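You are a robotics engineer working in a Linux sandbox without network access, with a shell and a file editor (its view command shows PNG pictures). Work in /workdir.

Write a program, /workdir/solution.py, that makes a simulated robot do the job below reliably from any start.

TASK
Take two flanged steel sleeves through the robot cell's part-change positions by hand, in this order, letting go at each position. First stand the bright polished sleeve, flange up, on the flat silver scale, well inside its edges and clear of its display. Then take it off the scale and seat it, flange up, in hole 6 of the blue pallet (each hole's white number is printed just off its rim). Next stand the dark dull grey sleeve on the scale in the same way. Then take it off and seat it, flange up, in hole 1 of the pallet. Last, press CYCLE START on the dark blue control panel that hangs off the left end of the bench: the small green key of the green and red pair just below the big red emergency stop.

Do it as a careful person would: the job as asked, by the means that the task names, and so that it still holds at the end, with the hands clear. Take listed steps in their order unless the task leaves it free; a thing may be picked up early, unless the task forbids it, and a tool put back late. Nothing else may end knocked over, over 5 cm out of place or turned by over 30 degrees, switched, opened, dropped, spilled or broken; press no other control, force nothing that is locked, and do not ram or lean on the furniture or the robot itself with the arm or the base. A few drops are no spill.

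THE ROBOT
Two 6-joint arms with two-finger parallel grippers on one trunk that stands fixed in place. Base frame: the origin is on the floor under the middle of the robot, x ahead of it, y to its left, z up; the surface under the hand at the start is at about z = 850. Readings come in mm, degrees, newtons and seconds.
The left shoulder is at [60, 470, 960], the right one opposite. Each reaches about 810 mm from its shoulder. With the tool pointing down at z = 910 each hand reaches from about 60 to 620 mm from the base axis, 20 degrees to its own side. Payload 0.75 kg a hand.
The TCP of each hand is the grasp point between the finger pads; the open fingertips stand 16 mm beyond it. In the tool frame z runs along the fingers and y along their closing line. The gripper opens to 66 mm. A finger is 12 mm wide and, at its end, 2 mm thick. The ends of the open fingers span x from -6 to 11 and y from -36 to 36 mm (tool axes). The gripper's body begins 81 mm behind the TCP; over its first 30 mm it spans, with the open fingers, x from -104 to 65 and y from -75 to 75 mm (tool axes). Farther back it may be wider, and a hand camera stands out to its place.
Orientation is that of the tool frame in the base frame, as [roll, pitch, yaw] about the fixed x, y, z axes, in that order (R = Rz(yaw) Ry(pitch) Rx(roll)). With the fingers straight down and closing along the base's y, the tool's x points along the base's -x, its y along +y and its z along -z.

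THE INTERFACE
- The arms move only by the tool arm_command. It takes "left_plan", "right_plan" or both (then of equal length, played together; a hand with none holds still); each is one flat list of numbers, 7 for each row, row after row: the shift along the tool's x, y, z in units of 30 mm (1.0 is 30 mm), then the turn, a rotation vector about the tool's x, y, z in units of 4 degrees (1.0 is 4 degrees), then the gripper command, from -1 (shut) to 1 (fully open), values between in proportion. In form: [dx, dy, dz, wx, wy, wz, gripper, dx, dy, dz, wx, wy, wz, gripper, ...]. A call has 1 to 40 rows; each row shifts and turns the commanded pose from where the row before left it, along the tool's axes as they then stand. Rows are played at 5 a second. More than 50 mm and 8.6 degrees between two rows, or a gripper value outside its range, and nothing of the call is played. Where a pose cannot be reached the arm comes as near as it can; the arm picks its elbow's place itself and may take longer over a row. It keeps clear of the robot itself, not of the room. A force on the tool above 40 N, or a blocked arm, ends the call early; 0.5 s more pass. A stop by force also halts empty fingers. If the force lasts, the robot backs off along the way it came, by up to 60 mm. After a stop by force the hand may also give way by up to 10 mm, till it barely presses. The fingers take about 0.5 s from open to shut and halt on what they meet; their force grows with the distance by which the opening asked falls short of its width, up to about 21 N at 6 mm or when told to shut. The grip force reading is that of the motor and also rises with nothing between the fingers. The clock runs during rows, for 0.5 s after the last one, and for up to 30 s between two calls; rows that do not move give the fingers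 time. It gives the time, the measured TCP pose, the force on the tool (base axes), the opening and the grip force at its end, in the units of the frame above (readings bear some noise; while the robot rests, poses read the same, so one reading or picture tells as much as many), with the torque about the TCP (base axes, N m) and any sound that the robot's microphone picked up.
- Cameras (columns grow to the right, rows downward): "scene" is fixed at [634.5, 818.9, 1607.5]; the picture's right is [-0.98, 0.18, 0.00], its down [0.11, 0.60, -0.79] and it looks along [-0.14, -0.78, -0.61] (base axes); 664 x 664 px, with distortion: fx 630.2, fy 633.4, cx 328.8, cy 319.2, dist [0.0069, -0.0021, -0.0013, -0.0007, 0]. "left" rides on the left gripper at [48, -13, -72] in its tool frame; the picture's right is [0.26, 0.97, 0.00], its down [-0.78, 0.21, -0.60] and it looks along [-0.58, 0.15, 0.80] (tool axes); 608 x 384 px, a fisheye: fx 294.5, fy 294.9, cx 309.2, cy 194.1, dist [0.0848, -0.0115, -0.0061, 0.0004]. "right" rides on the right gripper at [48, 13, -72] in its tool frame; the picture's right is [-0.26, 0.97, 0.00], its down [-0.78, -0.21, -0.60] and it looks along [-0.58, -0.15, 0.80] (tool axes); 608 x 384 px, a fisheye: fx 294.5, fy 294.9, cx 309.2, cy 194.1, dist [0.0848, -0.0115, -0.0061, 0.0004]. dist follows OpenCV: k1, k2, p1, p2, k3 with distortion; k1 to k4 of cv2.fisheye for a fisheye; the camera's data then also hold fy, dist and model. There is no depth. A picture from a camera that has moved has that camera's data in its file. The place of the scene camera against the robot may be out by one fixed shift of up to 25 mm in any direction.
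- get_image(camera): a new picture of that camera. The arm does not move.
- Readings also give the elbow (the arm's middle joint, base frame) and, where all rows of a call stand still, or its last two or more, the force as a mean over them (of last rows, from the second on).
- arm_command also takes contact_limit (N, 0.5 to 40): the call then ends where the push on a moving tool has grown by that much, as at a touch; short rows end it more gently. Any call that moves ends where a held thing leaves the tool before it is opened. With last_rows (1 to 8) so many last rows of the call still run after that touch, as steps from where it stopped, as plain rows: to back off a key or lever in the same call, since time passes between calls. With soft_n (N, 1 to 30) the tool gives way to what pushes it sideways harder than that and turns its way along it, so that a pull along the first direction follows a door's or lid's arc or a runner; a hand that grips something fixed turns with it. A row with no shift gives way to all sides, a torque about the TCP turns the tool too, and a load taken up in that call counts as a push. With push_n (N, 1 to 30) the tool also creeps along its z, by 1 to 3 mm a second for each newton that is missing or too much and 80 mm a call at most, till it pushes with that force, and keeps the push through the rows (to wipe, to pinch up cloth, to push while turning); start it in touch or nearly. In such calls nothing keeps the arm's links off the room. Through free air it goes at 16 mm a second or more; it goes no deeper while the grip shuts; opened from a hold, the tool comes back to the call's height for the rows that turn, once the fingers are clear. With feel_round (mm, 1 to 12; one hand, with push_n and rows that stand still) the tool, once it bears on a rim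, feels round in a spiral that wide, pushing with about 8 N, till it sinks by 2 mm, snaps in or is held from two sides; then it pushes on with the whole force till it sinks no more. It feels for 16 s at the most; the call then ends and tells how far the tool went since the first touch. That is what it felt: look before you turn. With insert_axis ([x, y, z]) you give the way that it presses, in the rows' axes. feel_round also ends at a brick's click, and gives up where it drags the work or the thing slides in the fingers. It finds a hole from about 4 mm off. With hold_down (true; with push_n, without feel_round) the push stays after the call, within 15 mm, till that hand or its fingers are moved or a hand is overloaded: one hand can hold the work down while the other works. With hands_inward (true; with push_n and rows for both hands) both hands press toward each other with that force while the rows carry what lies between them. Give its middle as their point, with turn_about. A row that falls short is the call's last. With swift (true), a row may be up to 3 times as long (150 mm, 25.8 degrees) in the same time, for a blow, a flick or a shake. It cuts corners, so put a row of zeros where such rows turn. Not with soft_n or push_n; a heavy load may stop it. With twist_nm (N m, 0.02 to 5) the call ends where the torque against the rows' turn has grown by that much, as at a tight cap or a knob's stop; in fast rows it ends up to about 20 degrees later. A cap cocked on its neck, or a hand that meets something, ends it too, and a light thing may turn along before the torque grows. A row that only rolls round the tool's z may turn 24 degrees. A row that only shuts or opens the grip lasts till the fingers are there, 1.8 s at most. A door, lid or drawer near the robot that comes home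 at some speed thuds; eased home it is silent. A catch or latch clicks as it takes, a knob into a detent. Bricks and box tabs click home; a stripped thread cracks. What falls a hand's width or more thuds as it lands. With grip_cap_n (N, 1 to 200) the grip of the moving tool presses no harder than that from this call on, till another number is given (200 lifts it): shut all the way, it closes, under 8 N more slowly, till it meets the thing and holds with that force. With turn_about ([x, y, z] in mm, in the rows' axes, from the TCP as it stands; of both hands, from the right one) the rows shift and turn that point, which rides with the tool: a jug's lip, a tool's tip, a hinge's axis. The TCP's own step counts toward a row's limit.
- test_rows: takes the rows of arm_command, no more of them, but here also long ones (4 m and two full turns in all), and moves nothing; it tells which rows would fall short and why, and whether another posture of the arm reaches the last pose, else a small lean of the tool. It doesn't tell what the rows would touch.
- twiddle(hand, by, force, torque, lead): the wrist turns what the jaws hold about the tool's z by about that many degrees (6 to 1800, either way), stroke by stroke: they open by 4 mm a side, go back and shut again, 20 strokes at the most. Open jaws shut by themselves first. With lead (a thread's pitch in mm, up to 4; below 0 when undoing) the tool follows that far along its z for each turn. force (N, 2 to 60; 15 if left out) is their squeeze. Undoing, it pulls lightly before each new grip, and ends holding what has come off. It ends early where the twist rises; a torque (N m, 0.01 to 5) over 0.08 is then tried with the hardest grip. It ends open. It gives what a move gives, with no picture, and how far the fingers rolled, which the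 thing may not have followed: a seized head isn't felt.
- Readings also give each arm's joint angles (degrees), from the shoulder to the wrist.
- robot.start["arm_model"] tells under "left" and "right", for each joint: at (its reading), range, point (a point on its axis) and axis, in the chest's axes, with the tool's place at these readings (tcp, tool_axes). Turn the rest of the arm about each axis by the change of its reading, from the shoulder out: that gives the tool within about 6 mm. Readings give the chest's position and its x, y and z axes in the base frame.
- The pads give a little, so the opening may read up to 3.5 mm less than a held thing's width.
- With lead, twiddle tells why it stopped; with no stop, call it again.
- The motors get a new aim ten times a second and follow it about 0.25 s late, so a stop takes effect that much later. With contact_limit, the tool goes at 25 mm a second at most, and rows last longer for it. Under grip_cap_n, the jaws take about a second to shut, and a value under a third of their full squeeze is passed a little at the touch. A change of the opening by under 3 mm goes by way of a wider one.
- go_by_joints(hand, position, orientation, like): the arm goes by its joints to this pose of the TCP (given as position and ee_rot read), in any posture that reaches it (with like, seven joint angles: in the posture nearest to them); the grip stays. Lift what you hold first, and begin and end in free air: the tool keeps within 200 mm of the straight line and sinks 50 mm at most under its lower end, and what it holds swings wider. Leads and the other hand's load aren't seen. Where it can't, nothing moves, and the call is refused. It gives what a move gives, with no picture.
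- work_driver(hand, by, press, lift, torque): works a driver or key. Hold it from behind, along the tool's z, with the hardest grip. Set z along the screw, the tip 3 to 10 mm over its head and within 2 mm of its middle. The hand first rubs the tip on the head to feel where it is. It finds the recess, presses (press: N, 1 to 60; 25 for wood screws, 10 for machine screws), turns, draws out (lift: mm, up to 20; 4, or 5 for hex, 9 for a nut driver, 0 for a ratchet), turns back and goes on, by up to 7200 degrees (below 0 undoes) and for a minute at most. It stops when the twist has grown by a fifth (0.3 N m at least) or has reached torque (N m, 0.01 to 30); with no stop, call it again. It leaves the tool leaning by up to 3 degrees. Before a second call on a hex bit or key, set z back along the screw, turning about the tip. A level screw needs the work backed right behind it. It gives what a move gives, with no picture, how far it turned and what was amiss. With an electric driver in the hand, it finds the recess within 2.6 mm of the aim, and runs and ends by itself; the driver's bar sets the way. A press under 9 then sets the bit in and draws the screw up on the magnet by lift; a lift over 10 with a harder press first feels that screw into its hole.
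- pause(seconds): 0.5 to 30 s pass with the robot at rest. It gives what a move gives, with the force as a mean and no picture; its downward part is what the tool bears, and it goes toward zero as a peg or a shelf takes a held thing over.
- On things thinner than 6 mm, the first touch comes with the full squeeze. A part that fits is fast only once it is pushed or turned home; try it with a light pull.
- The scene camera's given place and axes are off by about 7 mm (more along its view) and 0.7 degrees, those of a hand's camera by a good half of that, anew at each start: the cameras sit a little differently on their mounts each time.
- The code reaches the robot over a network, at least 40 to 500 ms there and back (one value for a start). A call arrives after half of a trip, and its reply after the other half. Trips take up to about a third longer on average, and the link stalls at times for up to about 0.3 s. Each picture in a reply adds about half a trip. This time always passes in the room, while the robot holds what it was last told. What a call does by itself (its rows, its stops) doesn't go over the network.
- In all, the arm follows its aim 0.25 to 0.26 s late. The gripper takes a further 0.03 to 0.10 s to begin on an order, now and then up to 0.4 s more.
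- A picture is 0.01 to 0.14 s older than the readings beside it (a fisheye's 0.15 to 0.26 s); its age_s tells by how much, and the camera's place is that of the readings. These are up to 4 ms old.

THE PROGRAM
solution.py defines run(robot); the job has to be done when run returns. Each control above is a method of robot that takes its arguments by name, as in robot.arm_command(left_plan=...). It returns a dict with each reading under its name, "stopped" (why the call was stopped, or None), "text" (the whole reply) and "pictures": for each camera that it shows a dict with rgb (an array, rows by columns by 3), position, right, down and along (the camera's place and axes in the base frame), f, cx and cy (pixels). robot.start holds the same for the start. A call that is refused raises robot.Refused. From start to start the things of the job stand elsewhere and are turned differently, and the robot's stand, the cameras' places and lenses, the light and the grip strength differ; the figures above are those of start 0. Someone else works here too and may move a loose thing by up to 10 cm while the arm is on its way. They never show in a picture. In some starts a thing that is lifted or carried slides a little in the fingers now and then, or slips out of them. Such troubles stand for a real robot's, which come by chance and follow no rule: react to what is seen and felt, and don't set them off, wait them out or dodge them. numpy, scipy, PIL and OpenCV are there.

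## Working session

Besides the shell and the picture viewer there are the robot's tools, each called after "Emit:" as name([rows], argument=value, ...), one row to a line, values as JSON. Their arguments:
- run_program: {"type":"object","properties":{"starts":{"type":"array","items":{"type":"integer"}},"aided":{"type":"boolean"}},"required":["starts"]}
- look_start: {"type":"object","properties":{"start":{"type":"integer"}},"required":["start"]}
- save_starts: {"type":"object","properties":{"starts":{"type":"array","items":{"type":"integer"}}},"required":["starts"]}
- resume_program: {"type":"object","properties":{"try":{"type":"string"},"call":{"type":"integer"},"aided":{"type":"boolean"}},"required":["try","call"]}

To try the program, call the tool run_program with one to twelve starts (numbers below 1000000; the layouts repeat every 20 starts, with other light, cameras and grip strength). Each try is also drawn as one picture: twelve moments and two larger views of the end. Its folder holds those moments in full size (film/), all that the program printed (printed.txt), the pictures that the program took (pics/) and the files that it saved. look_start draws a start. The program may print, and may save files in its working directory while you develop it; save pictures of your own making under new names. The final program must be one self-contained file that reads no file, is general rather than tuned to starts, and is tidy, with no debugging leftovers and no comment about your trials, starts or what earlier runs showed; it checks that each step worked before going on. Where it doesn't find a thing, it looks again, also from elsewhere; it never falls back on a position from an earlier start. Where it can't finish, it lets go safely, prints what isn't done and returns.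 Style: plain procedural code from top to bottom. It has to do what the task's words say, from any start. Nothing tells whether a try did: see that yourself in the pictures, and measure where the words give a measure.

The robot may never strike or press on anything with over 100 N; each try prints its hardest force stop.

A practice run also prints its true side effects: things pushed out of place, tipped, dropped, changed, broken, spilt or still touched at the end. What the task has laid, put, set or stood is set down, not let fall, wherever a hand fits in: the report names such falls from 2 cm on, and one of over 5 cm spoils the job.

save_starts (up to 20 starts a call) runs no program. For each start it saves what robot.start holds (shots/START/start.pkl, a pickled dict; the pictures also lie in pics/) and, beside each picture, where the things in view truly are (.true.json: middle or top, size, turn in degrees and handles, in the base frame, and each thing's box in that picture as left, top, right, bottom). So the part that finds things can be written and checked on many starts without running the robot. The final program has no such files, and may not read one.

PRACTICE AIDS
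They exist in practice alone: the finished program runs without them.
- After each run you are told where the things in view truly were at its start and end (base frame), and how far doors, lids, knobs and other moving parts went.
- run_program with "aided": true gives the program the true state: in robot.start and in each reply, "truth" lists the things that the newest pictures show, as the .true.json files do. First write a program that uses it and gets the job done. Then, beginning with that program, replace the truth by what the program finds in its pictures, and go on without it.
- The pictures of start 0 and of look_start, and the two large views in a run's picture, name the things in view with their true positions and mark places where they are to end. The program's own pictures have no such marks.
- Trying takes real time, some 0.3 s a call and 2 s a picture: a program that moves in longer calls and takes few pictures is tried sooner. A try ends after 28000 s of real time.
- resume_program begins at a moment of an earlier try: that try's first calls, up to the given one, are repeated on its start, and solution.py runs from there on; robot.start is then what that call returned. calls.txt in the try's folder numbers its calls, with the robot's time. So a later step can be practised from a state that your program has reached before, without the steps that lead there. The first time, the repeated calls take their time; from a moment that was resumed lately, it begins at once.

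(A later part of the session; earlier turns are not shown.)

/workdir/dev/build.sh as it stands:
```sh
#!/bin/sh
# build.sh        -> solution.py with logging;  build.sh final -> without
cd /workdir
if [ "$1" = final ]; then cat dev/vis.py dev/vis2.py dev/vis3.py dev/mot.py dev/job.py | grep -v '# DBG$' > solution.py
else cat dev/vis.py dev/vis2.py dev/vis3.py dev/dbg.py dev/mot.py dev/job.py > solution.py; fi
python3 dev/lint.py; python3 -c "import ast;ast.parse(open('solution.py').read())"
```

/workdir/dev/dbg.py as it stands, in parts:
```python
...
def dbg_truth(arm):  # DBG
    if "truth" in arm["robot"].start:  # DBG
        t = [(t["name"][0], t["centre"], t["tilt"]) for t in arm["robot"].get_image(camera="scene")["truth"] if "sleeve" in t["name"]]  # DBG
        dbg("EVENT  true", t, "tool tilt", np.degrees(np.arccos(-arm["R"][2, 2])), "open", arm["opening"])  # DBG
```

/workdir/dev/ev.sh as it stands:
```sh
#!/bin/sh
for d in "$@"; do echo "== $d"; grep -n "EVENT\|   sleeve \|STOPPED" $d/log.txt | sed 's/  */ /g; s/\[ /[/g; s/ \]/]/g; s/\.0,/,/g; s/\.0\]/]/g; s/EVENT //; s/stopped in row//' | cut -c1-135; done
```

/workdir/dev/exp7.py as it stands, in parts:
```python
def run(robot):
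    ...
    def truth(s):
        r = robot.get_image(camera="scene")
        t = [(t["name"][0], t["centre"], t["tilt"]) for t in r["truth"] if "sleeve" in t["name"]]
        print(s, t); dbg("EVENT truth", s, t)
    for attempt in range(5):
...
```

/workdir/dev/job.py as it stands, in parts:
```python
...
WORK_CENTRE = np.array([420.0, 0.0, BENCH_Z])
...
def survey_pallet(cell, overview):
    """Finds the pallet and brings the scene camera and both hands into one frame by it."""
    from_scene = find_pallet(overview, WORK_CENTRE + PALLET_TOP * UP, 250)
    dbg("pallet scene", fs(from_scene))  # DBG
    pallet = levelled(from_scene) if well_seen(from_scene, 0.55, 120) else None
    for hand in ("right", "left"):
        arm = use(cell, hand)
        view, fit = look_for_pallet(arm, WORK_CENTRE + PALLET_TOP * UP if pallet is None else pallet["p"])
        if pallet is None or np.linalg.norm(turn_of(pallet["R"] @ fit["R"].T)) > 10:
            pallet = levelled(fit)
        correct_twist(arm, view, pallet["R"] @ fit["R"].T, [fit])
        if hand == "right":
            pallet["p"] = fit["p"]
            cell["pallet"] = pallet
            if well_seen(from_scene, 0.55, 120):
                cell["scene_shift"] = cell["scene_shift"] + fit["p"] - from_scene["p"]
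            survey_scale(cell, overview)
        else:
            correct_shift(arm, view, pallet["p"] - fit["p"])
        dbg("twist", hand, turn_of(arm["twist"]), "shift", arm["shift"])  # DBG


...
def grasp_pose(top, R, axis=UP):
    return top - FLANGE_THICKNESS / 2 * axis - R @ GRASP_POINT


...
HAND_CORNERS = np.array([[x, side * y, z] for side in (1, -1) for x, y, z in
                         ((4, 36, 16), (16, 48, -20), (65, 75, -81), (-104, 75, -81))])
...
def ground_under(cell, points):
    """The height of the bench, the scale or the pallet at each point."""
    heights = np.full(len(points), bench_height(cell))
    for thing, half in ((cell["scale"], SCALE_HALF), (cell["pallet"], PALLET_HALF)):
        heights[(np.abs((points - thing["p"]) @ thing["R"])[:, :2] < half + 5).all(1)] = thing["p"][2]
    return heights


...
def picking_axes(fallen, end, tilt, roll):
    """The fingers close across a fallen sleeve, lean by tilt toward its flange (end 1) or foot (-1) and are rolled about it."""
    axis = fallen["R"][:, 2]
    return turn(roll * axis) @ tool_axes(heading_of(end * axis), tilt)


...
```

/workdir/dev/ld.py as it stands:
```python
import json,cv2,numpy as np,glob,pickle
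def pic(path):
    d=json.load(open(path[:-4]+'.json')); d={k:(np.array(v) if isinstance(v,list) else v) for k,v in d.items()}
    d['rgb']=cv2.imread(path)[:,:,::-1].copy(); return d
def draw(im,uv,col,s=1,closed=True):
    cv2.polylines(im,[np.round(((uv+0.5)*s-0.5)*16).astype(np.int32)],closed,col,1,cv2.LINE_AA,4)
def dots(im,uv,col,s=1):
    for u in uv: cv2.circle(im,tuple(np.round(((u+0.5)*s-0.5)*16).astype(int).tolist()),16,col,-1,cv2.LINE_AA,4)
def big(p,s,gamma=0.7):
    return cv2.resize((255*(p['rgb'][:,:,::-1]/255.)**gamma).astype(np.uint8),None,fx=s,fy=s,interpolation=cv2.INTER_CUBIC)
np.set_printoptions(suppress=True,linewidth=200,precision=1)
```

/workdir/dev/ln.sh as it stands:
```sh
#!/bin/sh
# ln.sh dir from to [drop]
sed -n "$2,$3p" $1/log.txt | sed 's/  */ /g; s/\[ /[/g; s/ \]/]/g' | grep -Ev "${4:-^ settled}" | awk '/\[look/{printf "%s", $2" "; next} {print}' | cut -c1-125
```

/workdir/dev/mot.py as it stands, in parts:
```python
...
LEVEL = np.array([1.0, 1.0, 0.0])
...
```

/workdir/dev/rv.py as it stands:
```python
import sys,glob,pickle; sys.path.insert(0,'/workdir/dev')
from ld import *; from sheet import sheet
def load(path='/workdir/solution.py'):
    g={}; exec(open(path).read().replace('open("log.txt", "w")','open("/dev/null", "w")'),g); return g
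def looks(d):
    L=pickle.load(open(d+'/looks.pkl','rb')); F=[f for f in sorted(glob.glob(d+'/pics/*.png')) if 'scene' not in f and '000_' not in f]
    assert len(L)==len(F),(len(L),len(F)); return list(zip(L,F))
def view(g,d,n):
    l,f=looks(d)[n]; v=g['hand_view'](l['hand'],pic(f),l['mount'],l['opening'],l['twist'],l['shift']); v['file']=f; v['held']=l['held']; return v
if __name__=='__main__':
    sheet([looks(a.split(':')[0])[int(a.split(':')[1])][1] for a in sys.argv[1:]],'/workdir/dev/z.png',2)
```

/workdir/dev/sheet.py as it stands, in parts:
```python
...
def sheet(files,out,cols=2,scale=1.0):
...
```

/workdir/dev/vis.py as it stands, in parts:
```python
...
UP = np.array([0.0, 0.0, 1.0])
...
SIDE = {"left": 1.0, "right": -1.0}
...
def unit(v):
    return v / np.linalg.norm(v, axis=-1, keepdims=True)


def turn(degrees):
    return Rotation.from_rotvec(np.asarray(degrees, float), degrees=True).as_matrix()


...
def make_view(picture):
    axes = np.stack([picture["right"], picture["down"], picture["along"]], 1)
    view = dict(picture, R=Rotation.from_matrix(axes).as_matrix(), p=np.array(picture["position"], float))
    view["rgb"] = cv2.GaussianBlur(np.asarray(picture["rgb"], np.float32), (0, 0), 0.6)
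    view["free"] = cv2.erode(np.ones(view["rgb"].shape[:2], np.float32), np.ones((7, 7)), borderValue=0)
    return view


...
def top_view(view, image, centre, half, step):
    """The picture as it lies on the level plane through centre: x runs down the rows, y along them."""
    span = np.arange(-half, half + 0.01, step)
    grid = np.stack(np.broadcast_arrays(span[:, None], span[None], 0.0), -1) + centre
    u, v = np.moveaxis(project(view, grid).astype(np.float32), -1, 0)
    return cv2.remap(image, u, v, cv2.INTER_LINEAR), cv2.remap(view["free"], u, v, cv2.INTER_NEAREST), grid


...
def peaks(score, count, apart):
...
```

```bash
cd /workdir && sh dev/build.sh; sh dev/ev.sh runs/022_start96 runs/022_start99 | grep -v "truth after"
```

```text
== runs/022_start96
35:truth dropped [('p', [387, 117, 900], 68), ('d', [495, 40, 881], 0)]
61: sleeve [404.5 141.7 906.8] [-40.2 57.3 59.] sh 0.71 n 295 match 1.181
62:fallen left (-1, 0, 0) 12.70 [404.5 141.7 906.8] 68.57
64: sleeve [402.9 140. 908.9] [-41.1 57.3 58.7] sh 0.73 n 305 match 0.677
67: sleeve [401.9 140.6 909.5] [-42. 56.9 59.1] sh 0.78 n 288 match 0.704
70: sleeve [401.5 141. 909.2] [-42.8 55.9 57.8] sh 0.75 n 289 match 0.679
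85:hang -67.00 least 0.00
86:true [('p', [350, 111, 975], 53), ('d', [495, 40, 881], 0)] tool tilt 38.78 open 55.70
87:STOPPED  6 (left hand): the held thing left the tool; the commanded pose is now the [342.7 131.7 987.] [-2. 1.7 -2.1]
89:stood False
114: sleeve [337. 73. 905.9] [61.4 58.1 -76.4] sh 0.76 n 241 match 1.394
115:fallen right (-1, 40, 0) 22.80 [337. 73. 905.9] -92.51
117: sleeve [333.9 76.8 906.] [58.5 58. -77.5] sh 0.77 n 231 match 0.743
120: sleeve [334.2 75.6 906.3] [61.5 56.9 -75.3] sh 0.84 n 219 match 0.948
123: sleeve [334.2 75.5 906.3] [62.3 56. -74.5] sh 0.84 n 217 match 0.878
140:hang -36.92 least 0.00
141:true [('p', [385, -126, 969], 76), ('d', [495, 40, 881], 0)] tool tilt 39.96 open 56.90
142:STOPPED  5 (right hand): the held thing left the tool; the commanded pose is now the [369.3 -144. 982.] [-1.6 -0.8 0.7]
144:stood False
168: sleeve [367.5 -67.1 896.5] [-62.8 56.1 80.5] sh 0.64 n 204 match 1.100
169:fallen right (1, 10, 0) 41.89 [367.5 -67.1 896.5] 96.37
171: sleeve [365.6 -66.7 895.1] [-66. 50.3 74.1] sh 0.67 n 238 match 1.270
174: sleeve [365. -67.6 895.2] [-66.5 50.5 73.5] sh 0.53 n 222 match 1.023
177: sleeve [365. -67.7 895.6] [-66.2 50.4 72.8] sh 0.69 n 197 match 1.000
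192:hang 86.34 least 0.00
193:true [('p', [353, -161, 967], 74), ('d', [495, 40, 881], 0)] tool tilt 9.46 open 56.00
194:STOPPED  4 (right hand): the held thing left the tool; the commanded pose is now the [371.8 -142.5 977.8] [-1.7 -1.9 -2.3]
196:stood False
221: sleeve [334.9 -180.5 895.5] [87.2 32. -112.6] sh 0.73 n 324 match 0.845
223: sleeve [335.5 -176.5 893.2] [89.1 33. -114.7] sh 0.56 n 144 match 0.905
225: sleeve [335.2 -179.6 895.7] [88. 33.1 -111.7] sh 0.73 n 285 match 0.717
227: sleeve [668.6 64.3 882.6] [-56.9 66.1 69.5] sh 0.41 n 273 match 0.832
229: sleeve [230.5 -50.9 878.] [-111.7 4.5 135.1] sh 0.55 n 282 match 0.847
231: sleeve [636.6 184.9 879.3] [-63.6 66.2 70.1] sh 0.52 n 186 match 0.851
255: sleeve [334.6 -180.4 895.7] [87.4 34.3 -114.8] sh 0.76 n 326 match 0.876
257: sleeve [334.2 -177.3 893.2] [88.6 31.1 -116.8] sh 0.62 n 144 match 0.974
258:fallen right (-1, 0, 0) 61.79 [334.2 -177.3 893.2] -141.59
260: sleeve [334.8 -181.5 895.] [88.3 34.2 -113.7] sh 0.62 n 320 match 0.839
263: sleeve [334.7 -182. 896.] [87.6 33.1 -113.6] sh 0.72 n 304 match 0.989
266: sleeve [334.5 -181.8 896.2] [87.9 33.7 -113.7] sh 0.66 n 303 match 0.887
280:hang -75.23 least 0.00
281:true [('p', [383, -125, 965], 114), ('d', [495, 40, 881], 0)] tool tilt 37.53 open 55.60
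282:STOPPED  5 (right hand): the held thing left the tool; the commanded pose is now the [370.8 -142.2 963.3] [0.6 2. 0.4]
284:stood False
285:truth failed [('p', [177, -254, 851], 63), ('d', [495, 40, 881], 0)]
== runs/022_start99
33:truth dropped [('p', [328, 17, 911], 0), ('d', [480, 133, 881], 0)]
72:truth dropped [('p', [328, 17, 911], 0), ('d', [456, 169, 874], 76)]
94: sleeve [470. 198.5 877.8] [-42.4 65.9 59.6] sh 0.62 n 280 match 1.112
95:fallen left (-1, 0, 0) 15.49 [470. 198.5 877.8] 67.85
97: sleeve [468. 199.2 877.6] [-45.6 64.2 54.2] sh 0.71 n 317 match 0.955
100: sleeve [468.2 199.3 878.6] [-44.7 64.8 55.6] sh 0.77 n 303 match 0.996
103: sleeve [468.3 199.3 879.1] [-44.5 64.9 56.1] sh 0.76 n 301 match 0.956
119:hang -75.17 least 0.00
120:true [('p', [328, 17, 911], 0), ('d', [341, 111, 991], 114)] tool tilt 38.56 open 55.00
122:stood False
144: sleeve [371.8 85.5 900.1] [34.7 79.9 -53.] sh 0.73 n 302 match 1.332
145:fallen left (1, 5, 0) 32.57 [371.8 85.5 900.1] -56.16
147: sleeve [373.1 85.6 897.4] [36.5 79.5 -51.8] sh 0.73 n 271 match 1.385
150: sleeve [372.3 87. 898.8] [36.7 80.6 -51.2] sh 0.60 n 221 match 1.278
153: sleeve [372.1 87.2 898.8] [37. 81.2 -50.7] sh 0.54 n 193 match 1.161
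169:hang 90.71 least 0.00
170:true [('p', [326, 13, 911], 0), ('d', [313, 151, 980], 80)] tool tilt 9.76 open 55.50
172:swung -51.31 [322.8 136.9 981.5] [-28. -56.8 -48.4] sh 0.32 n 193 [8.2 -1.2 3.1] [78. -4.8 -62.4]
173:true [('p', [326, 13, 911], 0), ('d', [322, 136, 951], 9)] tool tilt 9.86 open 55.60
174:hang -51.31 least 0.00
175:true [('p', [326, 13, 911], 0), ('d', [334, 120, 943], 38)] tool tilt 39.56 open 55.60
177:swung 7.14 [322.6 138.3 967.] [-16.2 -29.9 -54.6] sh 0.62 n 211 [13.3 0.4 4.8] [-12.4 0.4 -99.2]
178:true [('p', [326, 13, 911], 0), ('d', [332, 122, 944], 35)] tool tilt 39.86 open 55.80
179:hang 7.14 least 0.00
195:stood True
231:truth dropped [('p', [306, -1, 911], 0), ('d', [329, 130, 911], 0)]
265:truth dropped [('p', [306, -1, 911], 0), ('d', [274, 166, 896], 60)]
286: sleeve [243.4 88.8 866.6] [-122.3 0.8 127.7] sh 0.66 n 325 match 0.972
287:fallen left (-1, 0, 0) 139.29 [243.4 88.8 866.6] 177.41
289: sleeve [233.6 100.8 881.3] [-117.4 8.2 124.7] sh 0.21 n 324 match 0.291
291: sleeve [483.4 244.3 877.4] [-60.1 60.5 75.2] sh 0.49 n 186 match 0.807
293: sleeve [533.8 -37.4 882.8] [-62.3 46. 94.4] sh 0.49 n 197 match 0.783
295: sleeve [402.9 -12.2 907.8] [41.4 43.3 -82.2] sh 0.63 n 163 match 0.910
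297: sleeve [689.1 118.8 880.3] [-54.1 59. 72.1] sh 0.46 n 282 match 0.775
299: sleeve [316.2 -226.8 886.9] [-60.1 60.5 73.3] sh 0.67 n 212 match 0.749
320: sleeve [243.5 87.9 866.3] [-123.7 -0.2 129.] sh 0.67 n 326 match 0.949
321:fallen left (-1, 0, 0) 171.67 [243.5 87.9 866.3] 179.18
323: sleeve [253.3 92.4 854.] [-120.6 -2.4 133.1] sh 0.23 n 325 match 0.353
325: sleeve [545.5 243.5 882.1] [-59.5 60.6 74.9] sh 0.50 n 163 match 0.956
326:fallen left (-1, 10, -12) 82.30 [545.5 243.5 882.1] 89.57
328: sleeve [545.8 256.2 868.2] [-77.3 78.2 63.2] sh 0.12 n 320 match 0.239
330: sleeve [541.3 -20.6 880.6] [67.6 56.1 -84.8] sh 0.41 n 282 match 0.803
332: sleeve [707.9 125.9 879.7] [-55.6 73.7 58.3] sh 0.52 n 186 match 0.887
334: sleeve [711.2 114. 880.7] [-58.5 59.9 75.8] sh 0.41 n 306 match 0.787
336: sleeve [341.3 -226.8 883.6] [-59. 61.7 74.2] sh 0.57 n 282 match 0.712
357: sleeve [243.6 89.5 867.] [-122.6 1.3 128.3] sh 0.66 n 325 match 0.980
358:fallen right (-1, 50, 0) 193.33 [243.6 89.5 867.] 177.61
360: sleeve [254.4 73.7 870.6] [-112. 20.6 128.2] sh 0.26 n 227 match 0.224
362: sleeve [449.4 256.9 878.8] [-61.3 60.9 73.4] sh 0.49 n 187 match 0.769
364: sleeve [542. -36.3 874.7] [-64.5 56.7 80.1] sh 0.48 n 213 match 0.769
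366: sleeve [401.7 -11.3 908.2] [42.5 43.3 -83.1] sh 0.66 n 153 match 0.930
367:fallen right (-1, 35, 0) 50.58 [401.7 -11.3 908.2] -89.86
369: sleeve [382.6 -5.6 904.9] [37.3 46.4 -69.9] sh 0.12 n 200 match 0.274
371: sleeve [688.9 115.9 886.6] [-64.4 61. 76.9] sh 0.47 n 307 match 0.722
373: sleeve [370.8 -225.2 876.2] [-59.7 59.7 73.8] sh 0.49 n 186 match 0.702
394: sleeve [243.4 88.7 866.2] [-122.4 1.5 128.8] sh 0.67 n 326 match 0.939
395:fallen left (-1, 0, 0) 231.68 [243.4 88.7 866.2] 177.74
397: sleeve [253.3 103.7 852.2] [-120.1 11.9 120.5] sh 0.24 n 326 match 0.300
399: sleeve [482.6 244.3 879.1] [-60. 60.6 75.1] sh 0.51 n 186 match 0.826
401: sleeve [537.3 -38.9 879.2] [-62.6 47.3 93.2] sh 0.49 n 197 match 0.819
403: sleeve [702.9 255.8 874.6] [-62.2 62.4 72.5] sh 0.63 n 192 match 0.898
405: sleeve [712.4 114.3 881.3] [-54.7 60.5 73.7] sh 0.39 n 282 match 0.753
407: sleeve [380.7 -230.9 865.4] [-61.5 63. 74.] sh 0.66 n 280 match 0.924
408:fallen right (1, 0, 0) 85.48 [380.7 -230.9 865.4] 89.60
410: sleeve [408.4 -223.9 853.6] [-60.6 61.6 74.9] sh 0.25 n 237 match 0.429
431: sleeve [243.3 88.6 865.4] [-122.5 3. 128.4] sh 0.65 n 326 match 0.954
432:fallen left (-1, 0, 0) 264.99 [243.3 88.6 865.4] 176.90
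434: sleeve [244.6 105. 862.5] [-123.9 13.6 116.3] sh 0.21 n 325 match 0.261
436: sleeve [484.3 244.8 876.] [-59.9 60.1 75.5] sh 0.51 n 186 match 0.843
438: sleeve [537.6 -38.7 879.] [-62.8 48.2 92.6] sh 0.49 n 196 match 0.801
440: sleeve [400.4 -10.9 908.2] [44.3 43.5 -83.8] sh 0.68 n 146 match 0.947
441:fallen right (-1, 35, 0) 110.32 [400.4 -10.9 908.2] -91.51
443: sleeve [377.6 -12.2 919.1] [44.6 47.4 -76.8] sh 0.15 n 184 match 0.376
445: sleeve [697. 117.4 879.1] [-55.3 62.2 69.6] sh 0.34 n 282 match 0.675
447: sleeve [379. -224.8 872.9] [-59.6 61.9 74.7] sh 0.68 n 282 match 0.902
448:truth failed [('p', [306, -1, 911], 0), ('d', [274, 166, 896], 60)]
```

```bash
cd /workdir && sh dev/ev.sh runs/022_start104 | head -50
```

```text
== runs/022_start104
40:truth dropped [('p', [331, -65, 904], 76), ('d', [491, 14, 881], 0)]
66: sleeve [315.7 -87.1 907.1] [77.4 44.5 -99.2] sh 0.74 n 246 match 1.306
67:fallen right (-1, 0, 0) 0.57 [315.7 -87.1 907.1] -120.07
69: sleeve [315.5 -85.7 908.4] [76.8 45.6 -98.9] sh 0.68 n 317 match 0.972
72: sleeve [315. -86.1 909.3] [76.7 44.5 -97.7] sh 0.71 n 305 match 0.831
75: sleeve [315.1 -86.1 909.4] [76.4 44.7 -98.] sh 0.73 n 303 match 0.852
90:hang -75.26 least 0.00
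91:true [('p', [387, -256, 979], 117), ('d', [491, 14, 881], 0)] tool tilt 40.22 open 55.80
92:STOPPED  6 (right hand): the held thing left the tool; the commanded pose is now the [366.4 -263.3 980.] [-0.3 1.2 0.4]
94:stood False
119: sleeve [335. -271.9 896.4] [-25.9 73. 32.7] sh 0.84 n 167 match 1.152
120:fallen right (1, 0, 0) 30.46 [335. -271.9 896.4] 38.81
122: sleeve [335.5 -270.2 896.3] [-27.3 71.8 31.4] sh 0.72 n 216 match 1.229
125: sleeve [335.1 -269.4 895.7] [-29.2 73. 30.1] sh 0.58 n 234 match 1.023
128: sleeve [334.9 -269.6 896.6] [-29.2 73. 29.2] sh 0.61 n 199 match 1.028
142:hang 77.51 least 0.00
143:true [('p', [349, -281, 949], 66), ('d', [491, 14, 881], 0)] tool tilt 8.67 open 55.50
144:STOPPED  4 (right hand): the held thing left the tool; the commanded pose is now the [368.7 -262.4 964.6] [-1.5 -0.5 -0.3]
146:stood False
171: sleeve [508.5 -305.5 890.3] [31.6 68.2 -43.] sh 0.63 n 249 match 1.036
172:fallen right (1, 0, 0) 74.23 [508.5 -305.5 890.3] -49.93
174: sleeve [505. -307.5 894.3] [32.1 65.6 -40.3] sh 0.77 n 216 match 1.326
175:STOPPED  4 (right hand): the force on the tool passed its limit at 43 N (the reading [493.5 -287.5 984.6] [-4.9 -2.2 -0.2]
178: sleeve [505.3 -307.4 894.1] [33.1 65.3 -38.4] sh 0.65 n 214 match 1.094
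179:STOPPED  10 (right hand): the force on the tool passed its limit at 42 N (the readin [497.5 -288.4 983.7] [-5.5 -2.8 -2.1]
182: sleeve [504.8 -307.4 894.4] [34.4 64.5 -36.4] sh 0.67 n 214 match 1.084
183:STOPPED  12 (right hand): the force on the tool passed its limit at 47 N (the readin [499.6 -288. 982.7] [-6.4 -2.2 -0.9]
187: sleeve [509.8 -305.5 889.3] [31.3 68.1 -43.8] sh 0.63 n 187 match 0.975
188:fallen right (1, 0, 0) 104.28 [509.8 -305.5 889.3] -50.23
190: sleeve [504.8 -307.5 893.7] [28.5 68.2 -46.2] sh 0.79 n 205 match 1.312
191:STOPPED  3 (right hand): the force on the tool passed its limit at 40 N (the reading [494.1 -288.8 984.6] [-6.1 -4.8 -0.2]
194: sleeve [505.1 -307.2 894.7] [24.9 69.8 -50.9] sh 0.75 n 181 match 1.157
195:STOPPED  11 (right hand): the force on the tool passed its limit at 41 N (the readin [498.4 -289.3 983.8] [-5.2 -1.3 -0.9]
198: sleeve [505.1 -307.3 894.9] [25.5 69.6 -50.] sh 0.74 n 211 match 1.165
199:STOPPED  12 (right hand): the force on the tool passed its limit at 52 N (the readin [501.4 -288.3 982.7] [-4.6 -2.5 -1.9]
203: sleeve [223.1 -194.6 882.3] [106. 0.1 -144.6] sh 0.62 n 282 match 0.729
205: sleeve [650.3 84.5 881.9] [-55.2 66.1 65.6] sh 0.47 n 282 match 0.818
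207: sleeve [264.2 -18.9 911.7] [-111.4 -2.3 140.3] sh 0.76 n 201 match 0.817
209: sleeve [670.7 152. 876.9] [-57.2 73.3 59.9] sh 0.65 n 282 match 0.853
235: sleeve [512.2 -305.1 882.6] [36. 69.2 -38.] sh 0.58 n 262 match 0.933
236:fallen right (1, 0, 0) 134.22 [512.2 -305.1 882.6] -49.95
238: sleeve [505. -307.5 894.3] [34.2 64.5 -37.4] sh 0.78 n 214 match 1.256
239:STOPPED  3 (right hand): the force on the tool passed its limit at 40 N (the reading [495.5 -287.4 984.4] [-6.6 -3.2 -1.]
242: sleeve [504.9 -307.3 894.4] [36.7 62.8 -32.4] sh 0.71 n 214 match 1.101
243:STOPPED  12 (right hand): the force on the tool passed its limit at 45 N (the readin [499.5 -288.6 983.6] [-4.5 -1.6 -1.5]
246: sleeve [505.1 -307.4 894.2] [37.7 62. -30.6] sh 0.75 n 215 match 1.158
247:STOPPED  12 (right hand): the force on the tool passed its limit at 46 N (the readin [501.9 -287.7 982.5] [-3.9 -1.3 -2.5]
251: sleeve [511.5 -305. 886.] [30.2 67.6 -40.4] sh 0.61 n 188 match 1.078
252:fallen right (1, 0, 0) 163.74 [511.5 -305. 886.] -47.51
```

```bash
cd /workdir && python3 -c "
import pickle,numpy as np
s=pickle.load(open('shots/0/start.pkl','rb')); m=s['arm_model']['left']
for k,v in m.items(): print(k,v)
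"; cat dev/kin.py
```

```text
at [-0.02, -19.28, 0.0, 90.81, -0.06, 108.76, -0.22]
range [[-175.0, 175.0], [-104.0, 70.0], [0.0, 0.0], [2.0, 178.0], [-175.0, 175.0], [-105.0, 126.0], [-175.0, 175.0]]
point [[60.0, 470.0, -48.0], [60.0, 470.0, 0.0], [60.0, 470.0, 0.0], [17.1, 470.0, 302.8], [206.8, 470.1, 366.2], [301.7, 470.1, 397.9], [301.2, 470.2, 293.2]]
axis [[0.0, 0.0, -1.0], [-0.0004, 1.0, 0.0], [0.0, 0.0, 0.0], [-0.0004, 1.0, 0.0], [-0.9485, -0.0004, -0.3169], [-0.0007, 1.0, 0.001], [0.0049, -0.001, 1.0]]
slides [False, False, False, False, False, False, False]
tcp [300.8, 470.3, 198.2]
tool_axes [[-1.0, 0.0023, 0.0041], [0.0023, 1.0, 0.0009], [-0.0041, 0.001, -1.0]]
from geo import *
def fk(m,q):
    p=np.array(m['tcp'],float); R=np.array(m['tool_axes'],float).T
    for j in range(6,-1,-1):
        if j==2: continue
        a=np.array(m['axis'][j],float); G=Rot.from_rotvec(a/np.linalg.norm(a)*np.radians(q[j]-m['at'][j])).as_matrix(); o=np.array(m['point'][j])
        p=o+G@(p-o); R=G@R
    return p+[0,0,960],R
def ik(m,p,R,q0):
    q=np.array(q0,float); I=[0,1,3,4,5,6]
    def f(z):
        q[I]=z; a,B=fk(m,q); return np.r_[a-p,200*Rot.from_matrix(B@R.T).as_rotvec()]
    q[I]=least_squares(f,q[I]).x; return q
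```

```bash
cd /workdir
cat > dev/t22.py <<'EOF'
import sys; sys.path.insert(0,'/workdir/dev')
from rv import *
g=load(); globals().update(g)
def wrist_joints(w,R):
    out=unit(w*LEVEL); n=np.cross(UP,out)
    f=turn(np.degrees(np.arccos(min(np.linalg.norm(w)/606,1)))*n)@unit(w)
    hinge=unit(np.cross(f,R[:,2]))
    return np.degrees([np.arctan2(np.cross(n,hinge)@f,n@hinge),np.arccos(f@R[:,2]),np.arctan2(hinge@R[:,0]*-1,hinge@R[:,1])])
import pickle
C=pickle.load(open('/workdir/runs/022_start96/calls.pkl','rb'))
for c in C[60:330:30]:
    sh=np.array([60,470*SIDE[c['hand']],960]); print(np.array(c['q'][4:]),wrist_joints(c['aim']-200*c['aim_R'][:,2]-sh,c['aim_R']))
rng=np.random.default_rng(0); res=[]
for i in range(150):
    py=rng.uniform(-40,100); cell=dict(pallet=dict(p=np.array([340,py,880.]),R=np.eye(3)),scale=dict(p=np.array([350,py-230,868.]),R=np.eye(3)))
    p=np.array([[rng.uniform(270,500),py+rng.uniform(-260,120),0]]); p[:,2]=ground_under(cell,p)+31
    f=dict(p=p[0],R=turn(rng.uniform(0,360)*UP)@turn([0,76,0])); best=[-99,-99]
    for h in SIDE:
        sh=np.array([60,470*SIDE[h],960])
        for d in range(50,-11,-5):
            for r in range(-18,19,9):
                R=picking_axes(f,1,-d,r); t=grasp_pose(f['p'],R,f['R'][:,2]); w=t+30*UP-200*R[:,2]-sh
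                c=HAND_CORNERS@R.T+t; j=wrist_joints(w,R)
                if (c[:,2]-ground_under(cell,c)).min()>2 and 15<j[1]<120 and abs(j[2])<168:
                    for k,lim in enumerate((552,585)):
                        if np.linalg.norm(w)<lim: best[k]=max(best[k],d)
    res.append(best)
res=np.array(res)
for d in (35,30,20,10,0,-10): print(d,(res>=d).mean(0)*100)
EOF
python3 dev/t22.py
```

```text
[  2.7 113.4   2.5] [ -1.9 114.3   2.8]
[-5.6 31.4 13.8] [ 5.  31.9 13.2]
[ 2.4 87.3 15.6] [-2.7 88.1 16. ]
[ 27.3  39.8 -45.2] [27.8 39.8 44.7]
[ 3.1 85.  16.4] [-2.7 85.3 16.9]
[  6.7  70.5 -48.4] [ 6.8 70.6 48.2]
[-0.2 77.4 -1.9] [-0.  77.4  1.8]
[-0.1 82.  -3.8] [-0.5 82.6  3.5]
[ -1.1 103.3   0.2] [ -1.  104.1  -0.2]
35 [74.  83.3]
30 [77.3 84.7]
20 [81.3 87.3]
10 [83.3 90.7]
0 [87.3 92. ]
-10 [91.3 94.7]
```

```bash
cd /workdir && sh dev/ln.sh runs/022_start99 283 288; sh dev/ln.sh runs/022_start96 219 226; cat > dev/t23.py <<'EOF'
import sys,re; sys.path.insert(0,'/workdir/dev')
from rv import *
def look_before(d,line):
    L=open(d+'/log.txt').read().split('\n')[:line]
    return int(re.findall(r'look (\d+)','\n'.join(L))[-1])
if __name__=='__main__':
    fs=[]
    for a in sys.argv[1:]:
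        d,l=a.split(':'); n=look_before(d,int(l)); fs.append(looks(d)[n][1]); print(d,l,n)
    sheet(fs,'/workdir/dev/z.png',2)
EOF
python3 dev/t23.py runs/022_start99:286 runs/022_start99:295 runs/022_start96:221 runs/022_start96:64
```

```text
68 shines 0.16
69  sleeve [243.4 88.8 866.6] [-122.3 0.8 127.7] sh 0.66 n 325 match 0.972
EVENT fallen left (-1, 0, 0) 139.29 [243.4 88.8 866.6] 177.41
70 
shines -0.80
58  sleeve [334.9 -180.5 895.5] [87.2 32. -112.6] sh 0.73 n 324 match 0.845
59  sleeve [335.5 -176.5 893.2] [89.1 33. -114.7] sh 0.56 n 144 match 0.905
60  sleeve [335.2 -179.6 895.7] [88. 33.1 -111.7] sh 0.73 n 285 match 0.717
61 
runs/022_start99 286 69
runs/022_start99 295 73
runs/022_start96 221 58
runs/022_start96 64 17
```

View /workdir/dev/z.png

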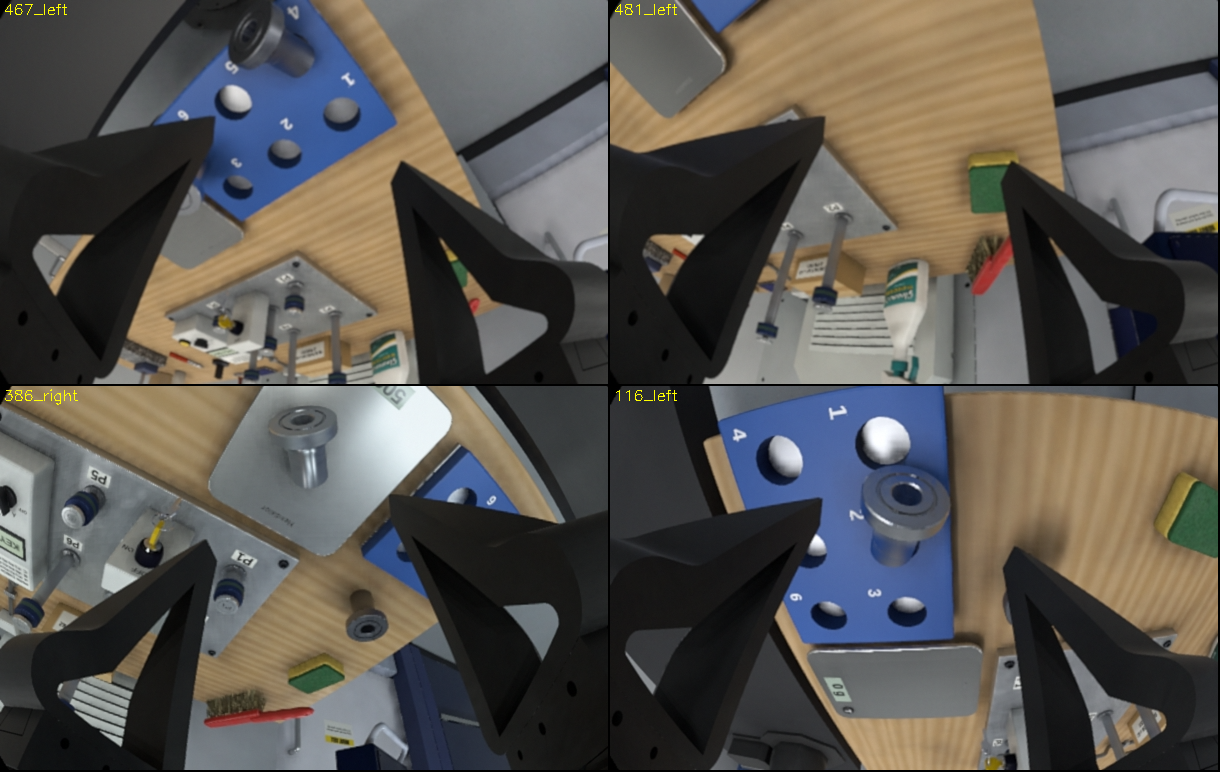

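```bash
cd /workdir && cat > dev/t24.py <<'EOF'
import sys,re,ast; sys.path.insert(0,'/workdir/dev')
from rv import *
g=load(); globals().update(g); np.set_printoptions(precision=0)
def changed(first,now):
    change=np.log((now["rgb"]+20)/(first["rgb"]+20))
    change=np.abs(change-np.median(change,(0,1))).max(2)
    image,_,grid=top_view(now,np.clip(change-0.06,0,0.3),WORK_CENTRE+45*UP,330,5.0)
    return [(v,grid[r,c]) for v,r,c in peaks(cv2.GaussianBlur(image,(0,0),4),6,14)],image
ims=[]
for d in sorted(glob.glob('/workdir/runs/02[12]_start*')):
    S=sorted(glob.glob(d+'/pics/*scene.png')); L=open(d+'/log.txt').read().split('\n')
    k=0; ev=[]
    for l in L:
        if l.startswith('pallet scene'): k+=1
        if l.startswith('EVENT truth') or l.startswith('EVENT  true'):
            k+=1
            if 'dropped' in l:
                t=ast.literal_eval(l[l.index('['):]); f=[x for x in t if x[2]>10]
                if f: ev.append((k,f[0],t))
    for k,f,t in ev:
        P,im=changed(make_view(pic(S[1])),make_view(pic(S[k+1])))
        ims.append(cv2.resize((im*800).astype(np.uint8),None,fx=2,fy=2))
        print(d[-11:],f,[(round(float(v),2),p[:2].astype(int).tolist()) for v,p in P])
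while len(ims)%5: ims.append(ims[0]*0)
cv2.imwrite('/workdir/dev/z.png',np.vstack([np.hstack(ims[i:i+5]) for i in range(0,len(ims),5)]))
EOF
python3 dev/t24.py
```

```text
021_start73 ('d', [461.0, 105.0, 874.0], 76) [(0.28, [470, 120]), (0.25, [520, 70]), (0.24, [370, 90]), (0.2, [90, 330]), (0.18, [405, 155]), (0.13, [480, 190])]
021_start73 ('p', [385.0, 170.0, 898.0], 38) [(0.26, [450, 145]), (0.24, [355, -25]), (0.24, [530, 85]), (0.2, [90, 330]), (0.19, [385, 40]), (0.18, [380, 150])]
021_start76 ('p', [394.0, 19.0, 896.0], 53) [(0.24, [400, 140]), (0.22, [415, -10]), (0.18, [365, -115]), (0.14, [125, 245]), (0.12, [155, 180]), (0.09, [170, 110])]
021_start76 ('d', [413.0, 41.0, 904.0], 76) [(0.24, [510, 10]), (0.23, [425, 30]), (0.21, [390, 140]), (0.18, [365, -115]), (0.14, [120, 250]), (0.12, [155, 185])]
021_start79 ('p', [369.0, 27.0, 896.0], 61) [(0.25, [455, 120]), (0.25, [345, 160]), (0.23, [345, 30]), (0.13, [375, 95]), (0.07, [90, 175]), (0.06, [450, 50])]
021_start84 ('p', [389.0, -44.0, 896.0], 60) [(0.24, [385, -65]), (0.22, [405, 110]), (0.1, [405, -330]), (0.07, [335, -325]), (0.06, [475, -325]), (0.04, [410, 40])]
021_start84 ('p', [300.0, -47.0, 896.0], 61) [(0.23, [295, -75]), (0.23, [405, 110]), (0.06, [400, -330]), (0.04, [410, 40]), (0.03, [410, 180]), (0.03, [290, -5])]
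22_start104 ('p', [331.0, -65.0, 904.0], 76) [(0.26, [335, -55]), (0.24, [410, 155]), (0.21, [550, 295]), (0.16, [565, 225]), (0.15, [120, 305]), (0.13, [215, 330])]
022_start96 ('p', [387.0, 117.0, 900.0], 68) [(0.3, [750, 130]), (0.3, [580, 140]), (0.29, [680, 150]), (0.27, [610, 75]), (0.26, [625, 195]), (0.26, [625, 295])]
022_start99 ('d', [456.0, 169.0, 874.0], 76) [(0.3, [710, 50]), (0.29, [610, 180]), (0.28, [640, 55]), (0.28, [545, 220]), (0.28, [715, 175]), (0.28, [425, 180])]
022_start99 ('d', [274.0, 166.0, 896.0], 60) [(0.3, [710, 50]), (0.29, [610, 180]), (0.28, [640, 55]), (0.28, [545, 220]), (0.28, [710, 175]), (0.27, [750, 110])]
```

View /workdir/dev/z.png

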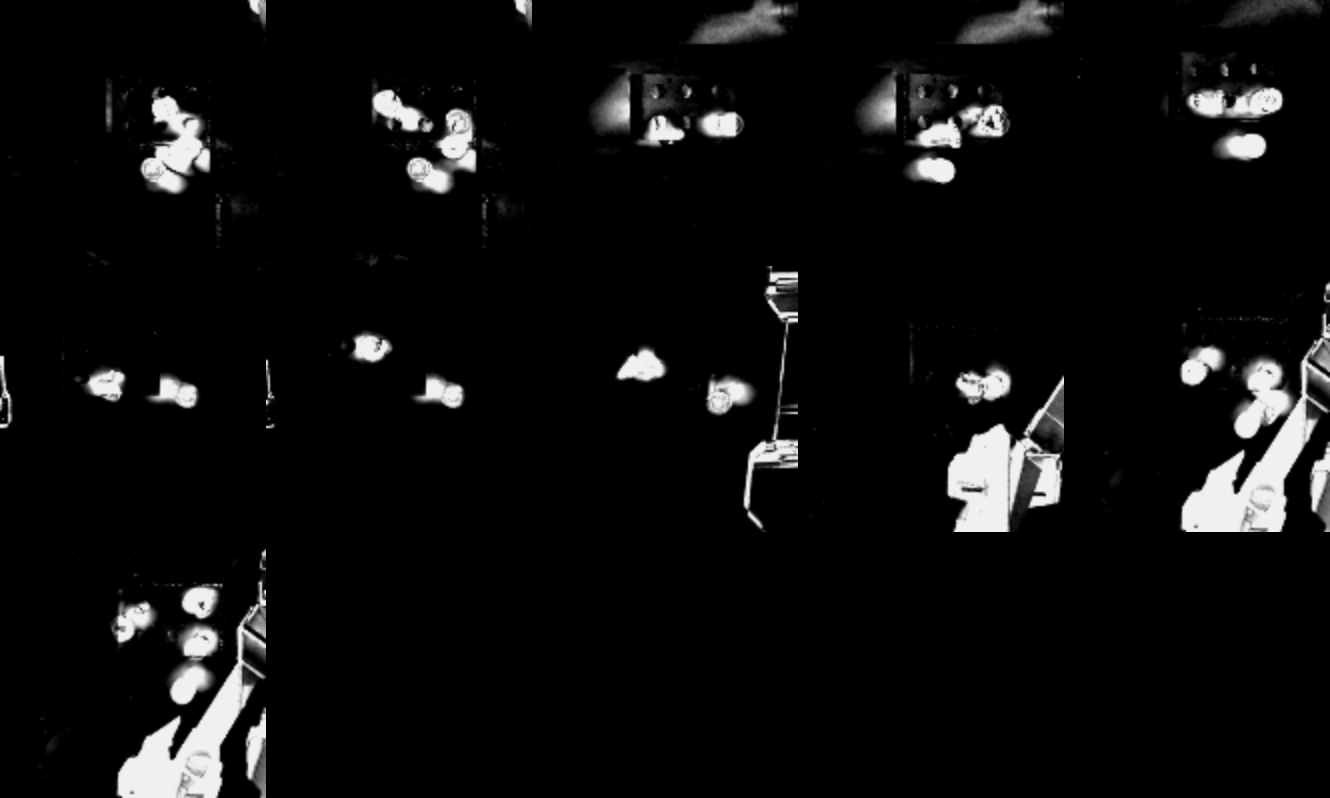

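```bash
cd /workdir && python3 - <<'EOF'
import glob,cv2,numpy as np
rows=[]
for d in ('runs/022_start96','runs/022_start104'):
    S=sorted(glob.glob(d+'/pics/*scene.png')); print(S[:6])
    rows.append(np.hstack([cv2.resize(cv2.imread(S[i]),(420,420)) for i in (0,1,3)]))
cv2.imwrite('dev/z.png',np.vstack(rows))
EOF
```

```text
['runs/022_start96/pics/000_scene.png', 'runs/022_start96/pics/001_scene.png', 'runs/022_start96/pics/056_scene.png', 'runs/022_start96/pics/057_scene.png', 'runs/022_start96/pics/141_scene.png', 'runs/022_start96/pics/154_scene.png']
['runs/022_start104/pics/000_scene.png', 'runs/022_start104/pics/001_scene.png', 'runs/022_start104/pics/059_scene.png', 'runs/022_start104/pics/060_scene.png', 'runs/022_start104/pics/147_scene.png', 'runs/022_start104/pics/160_scene.png']
```

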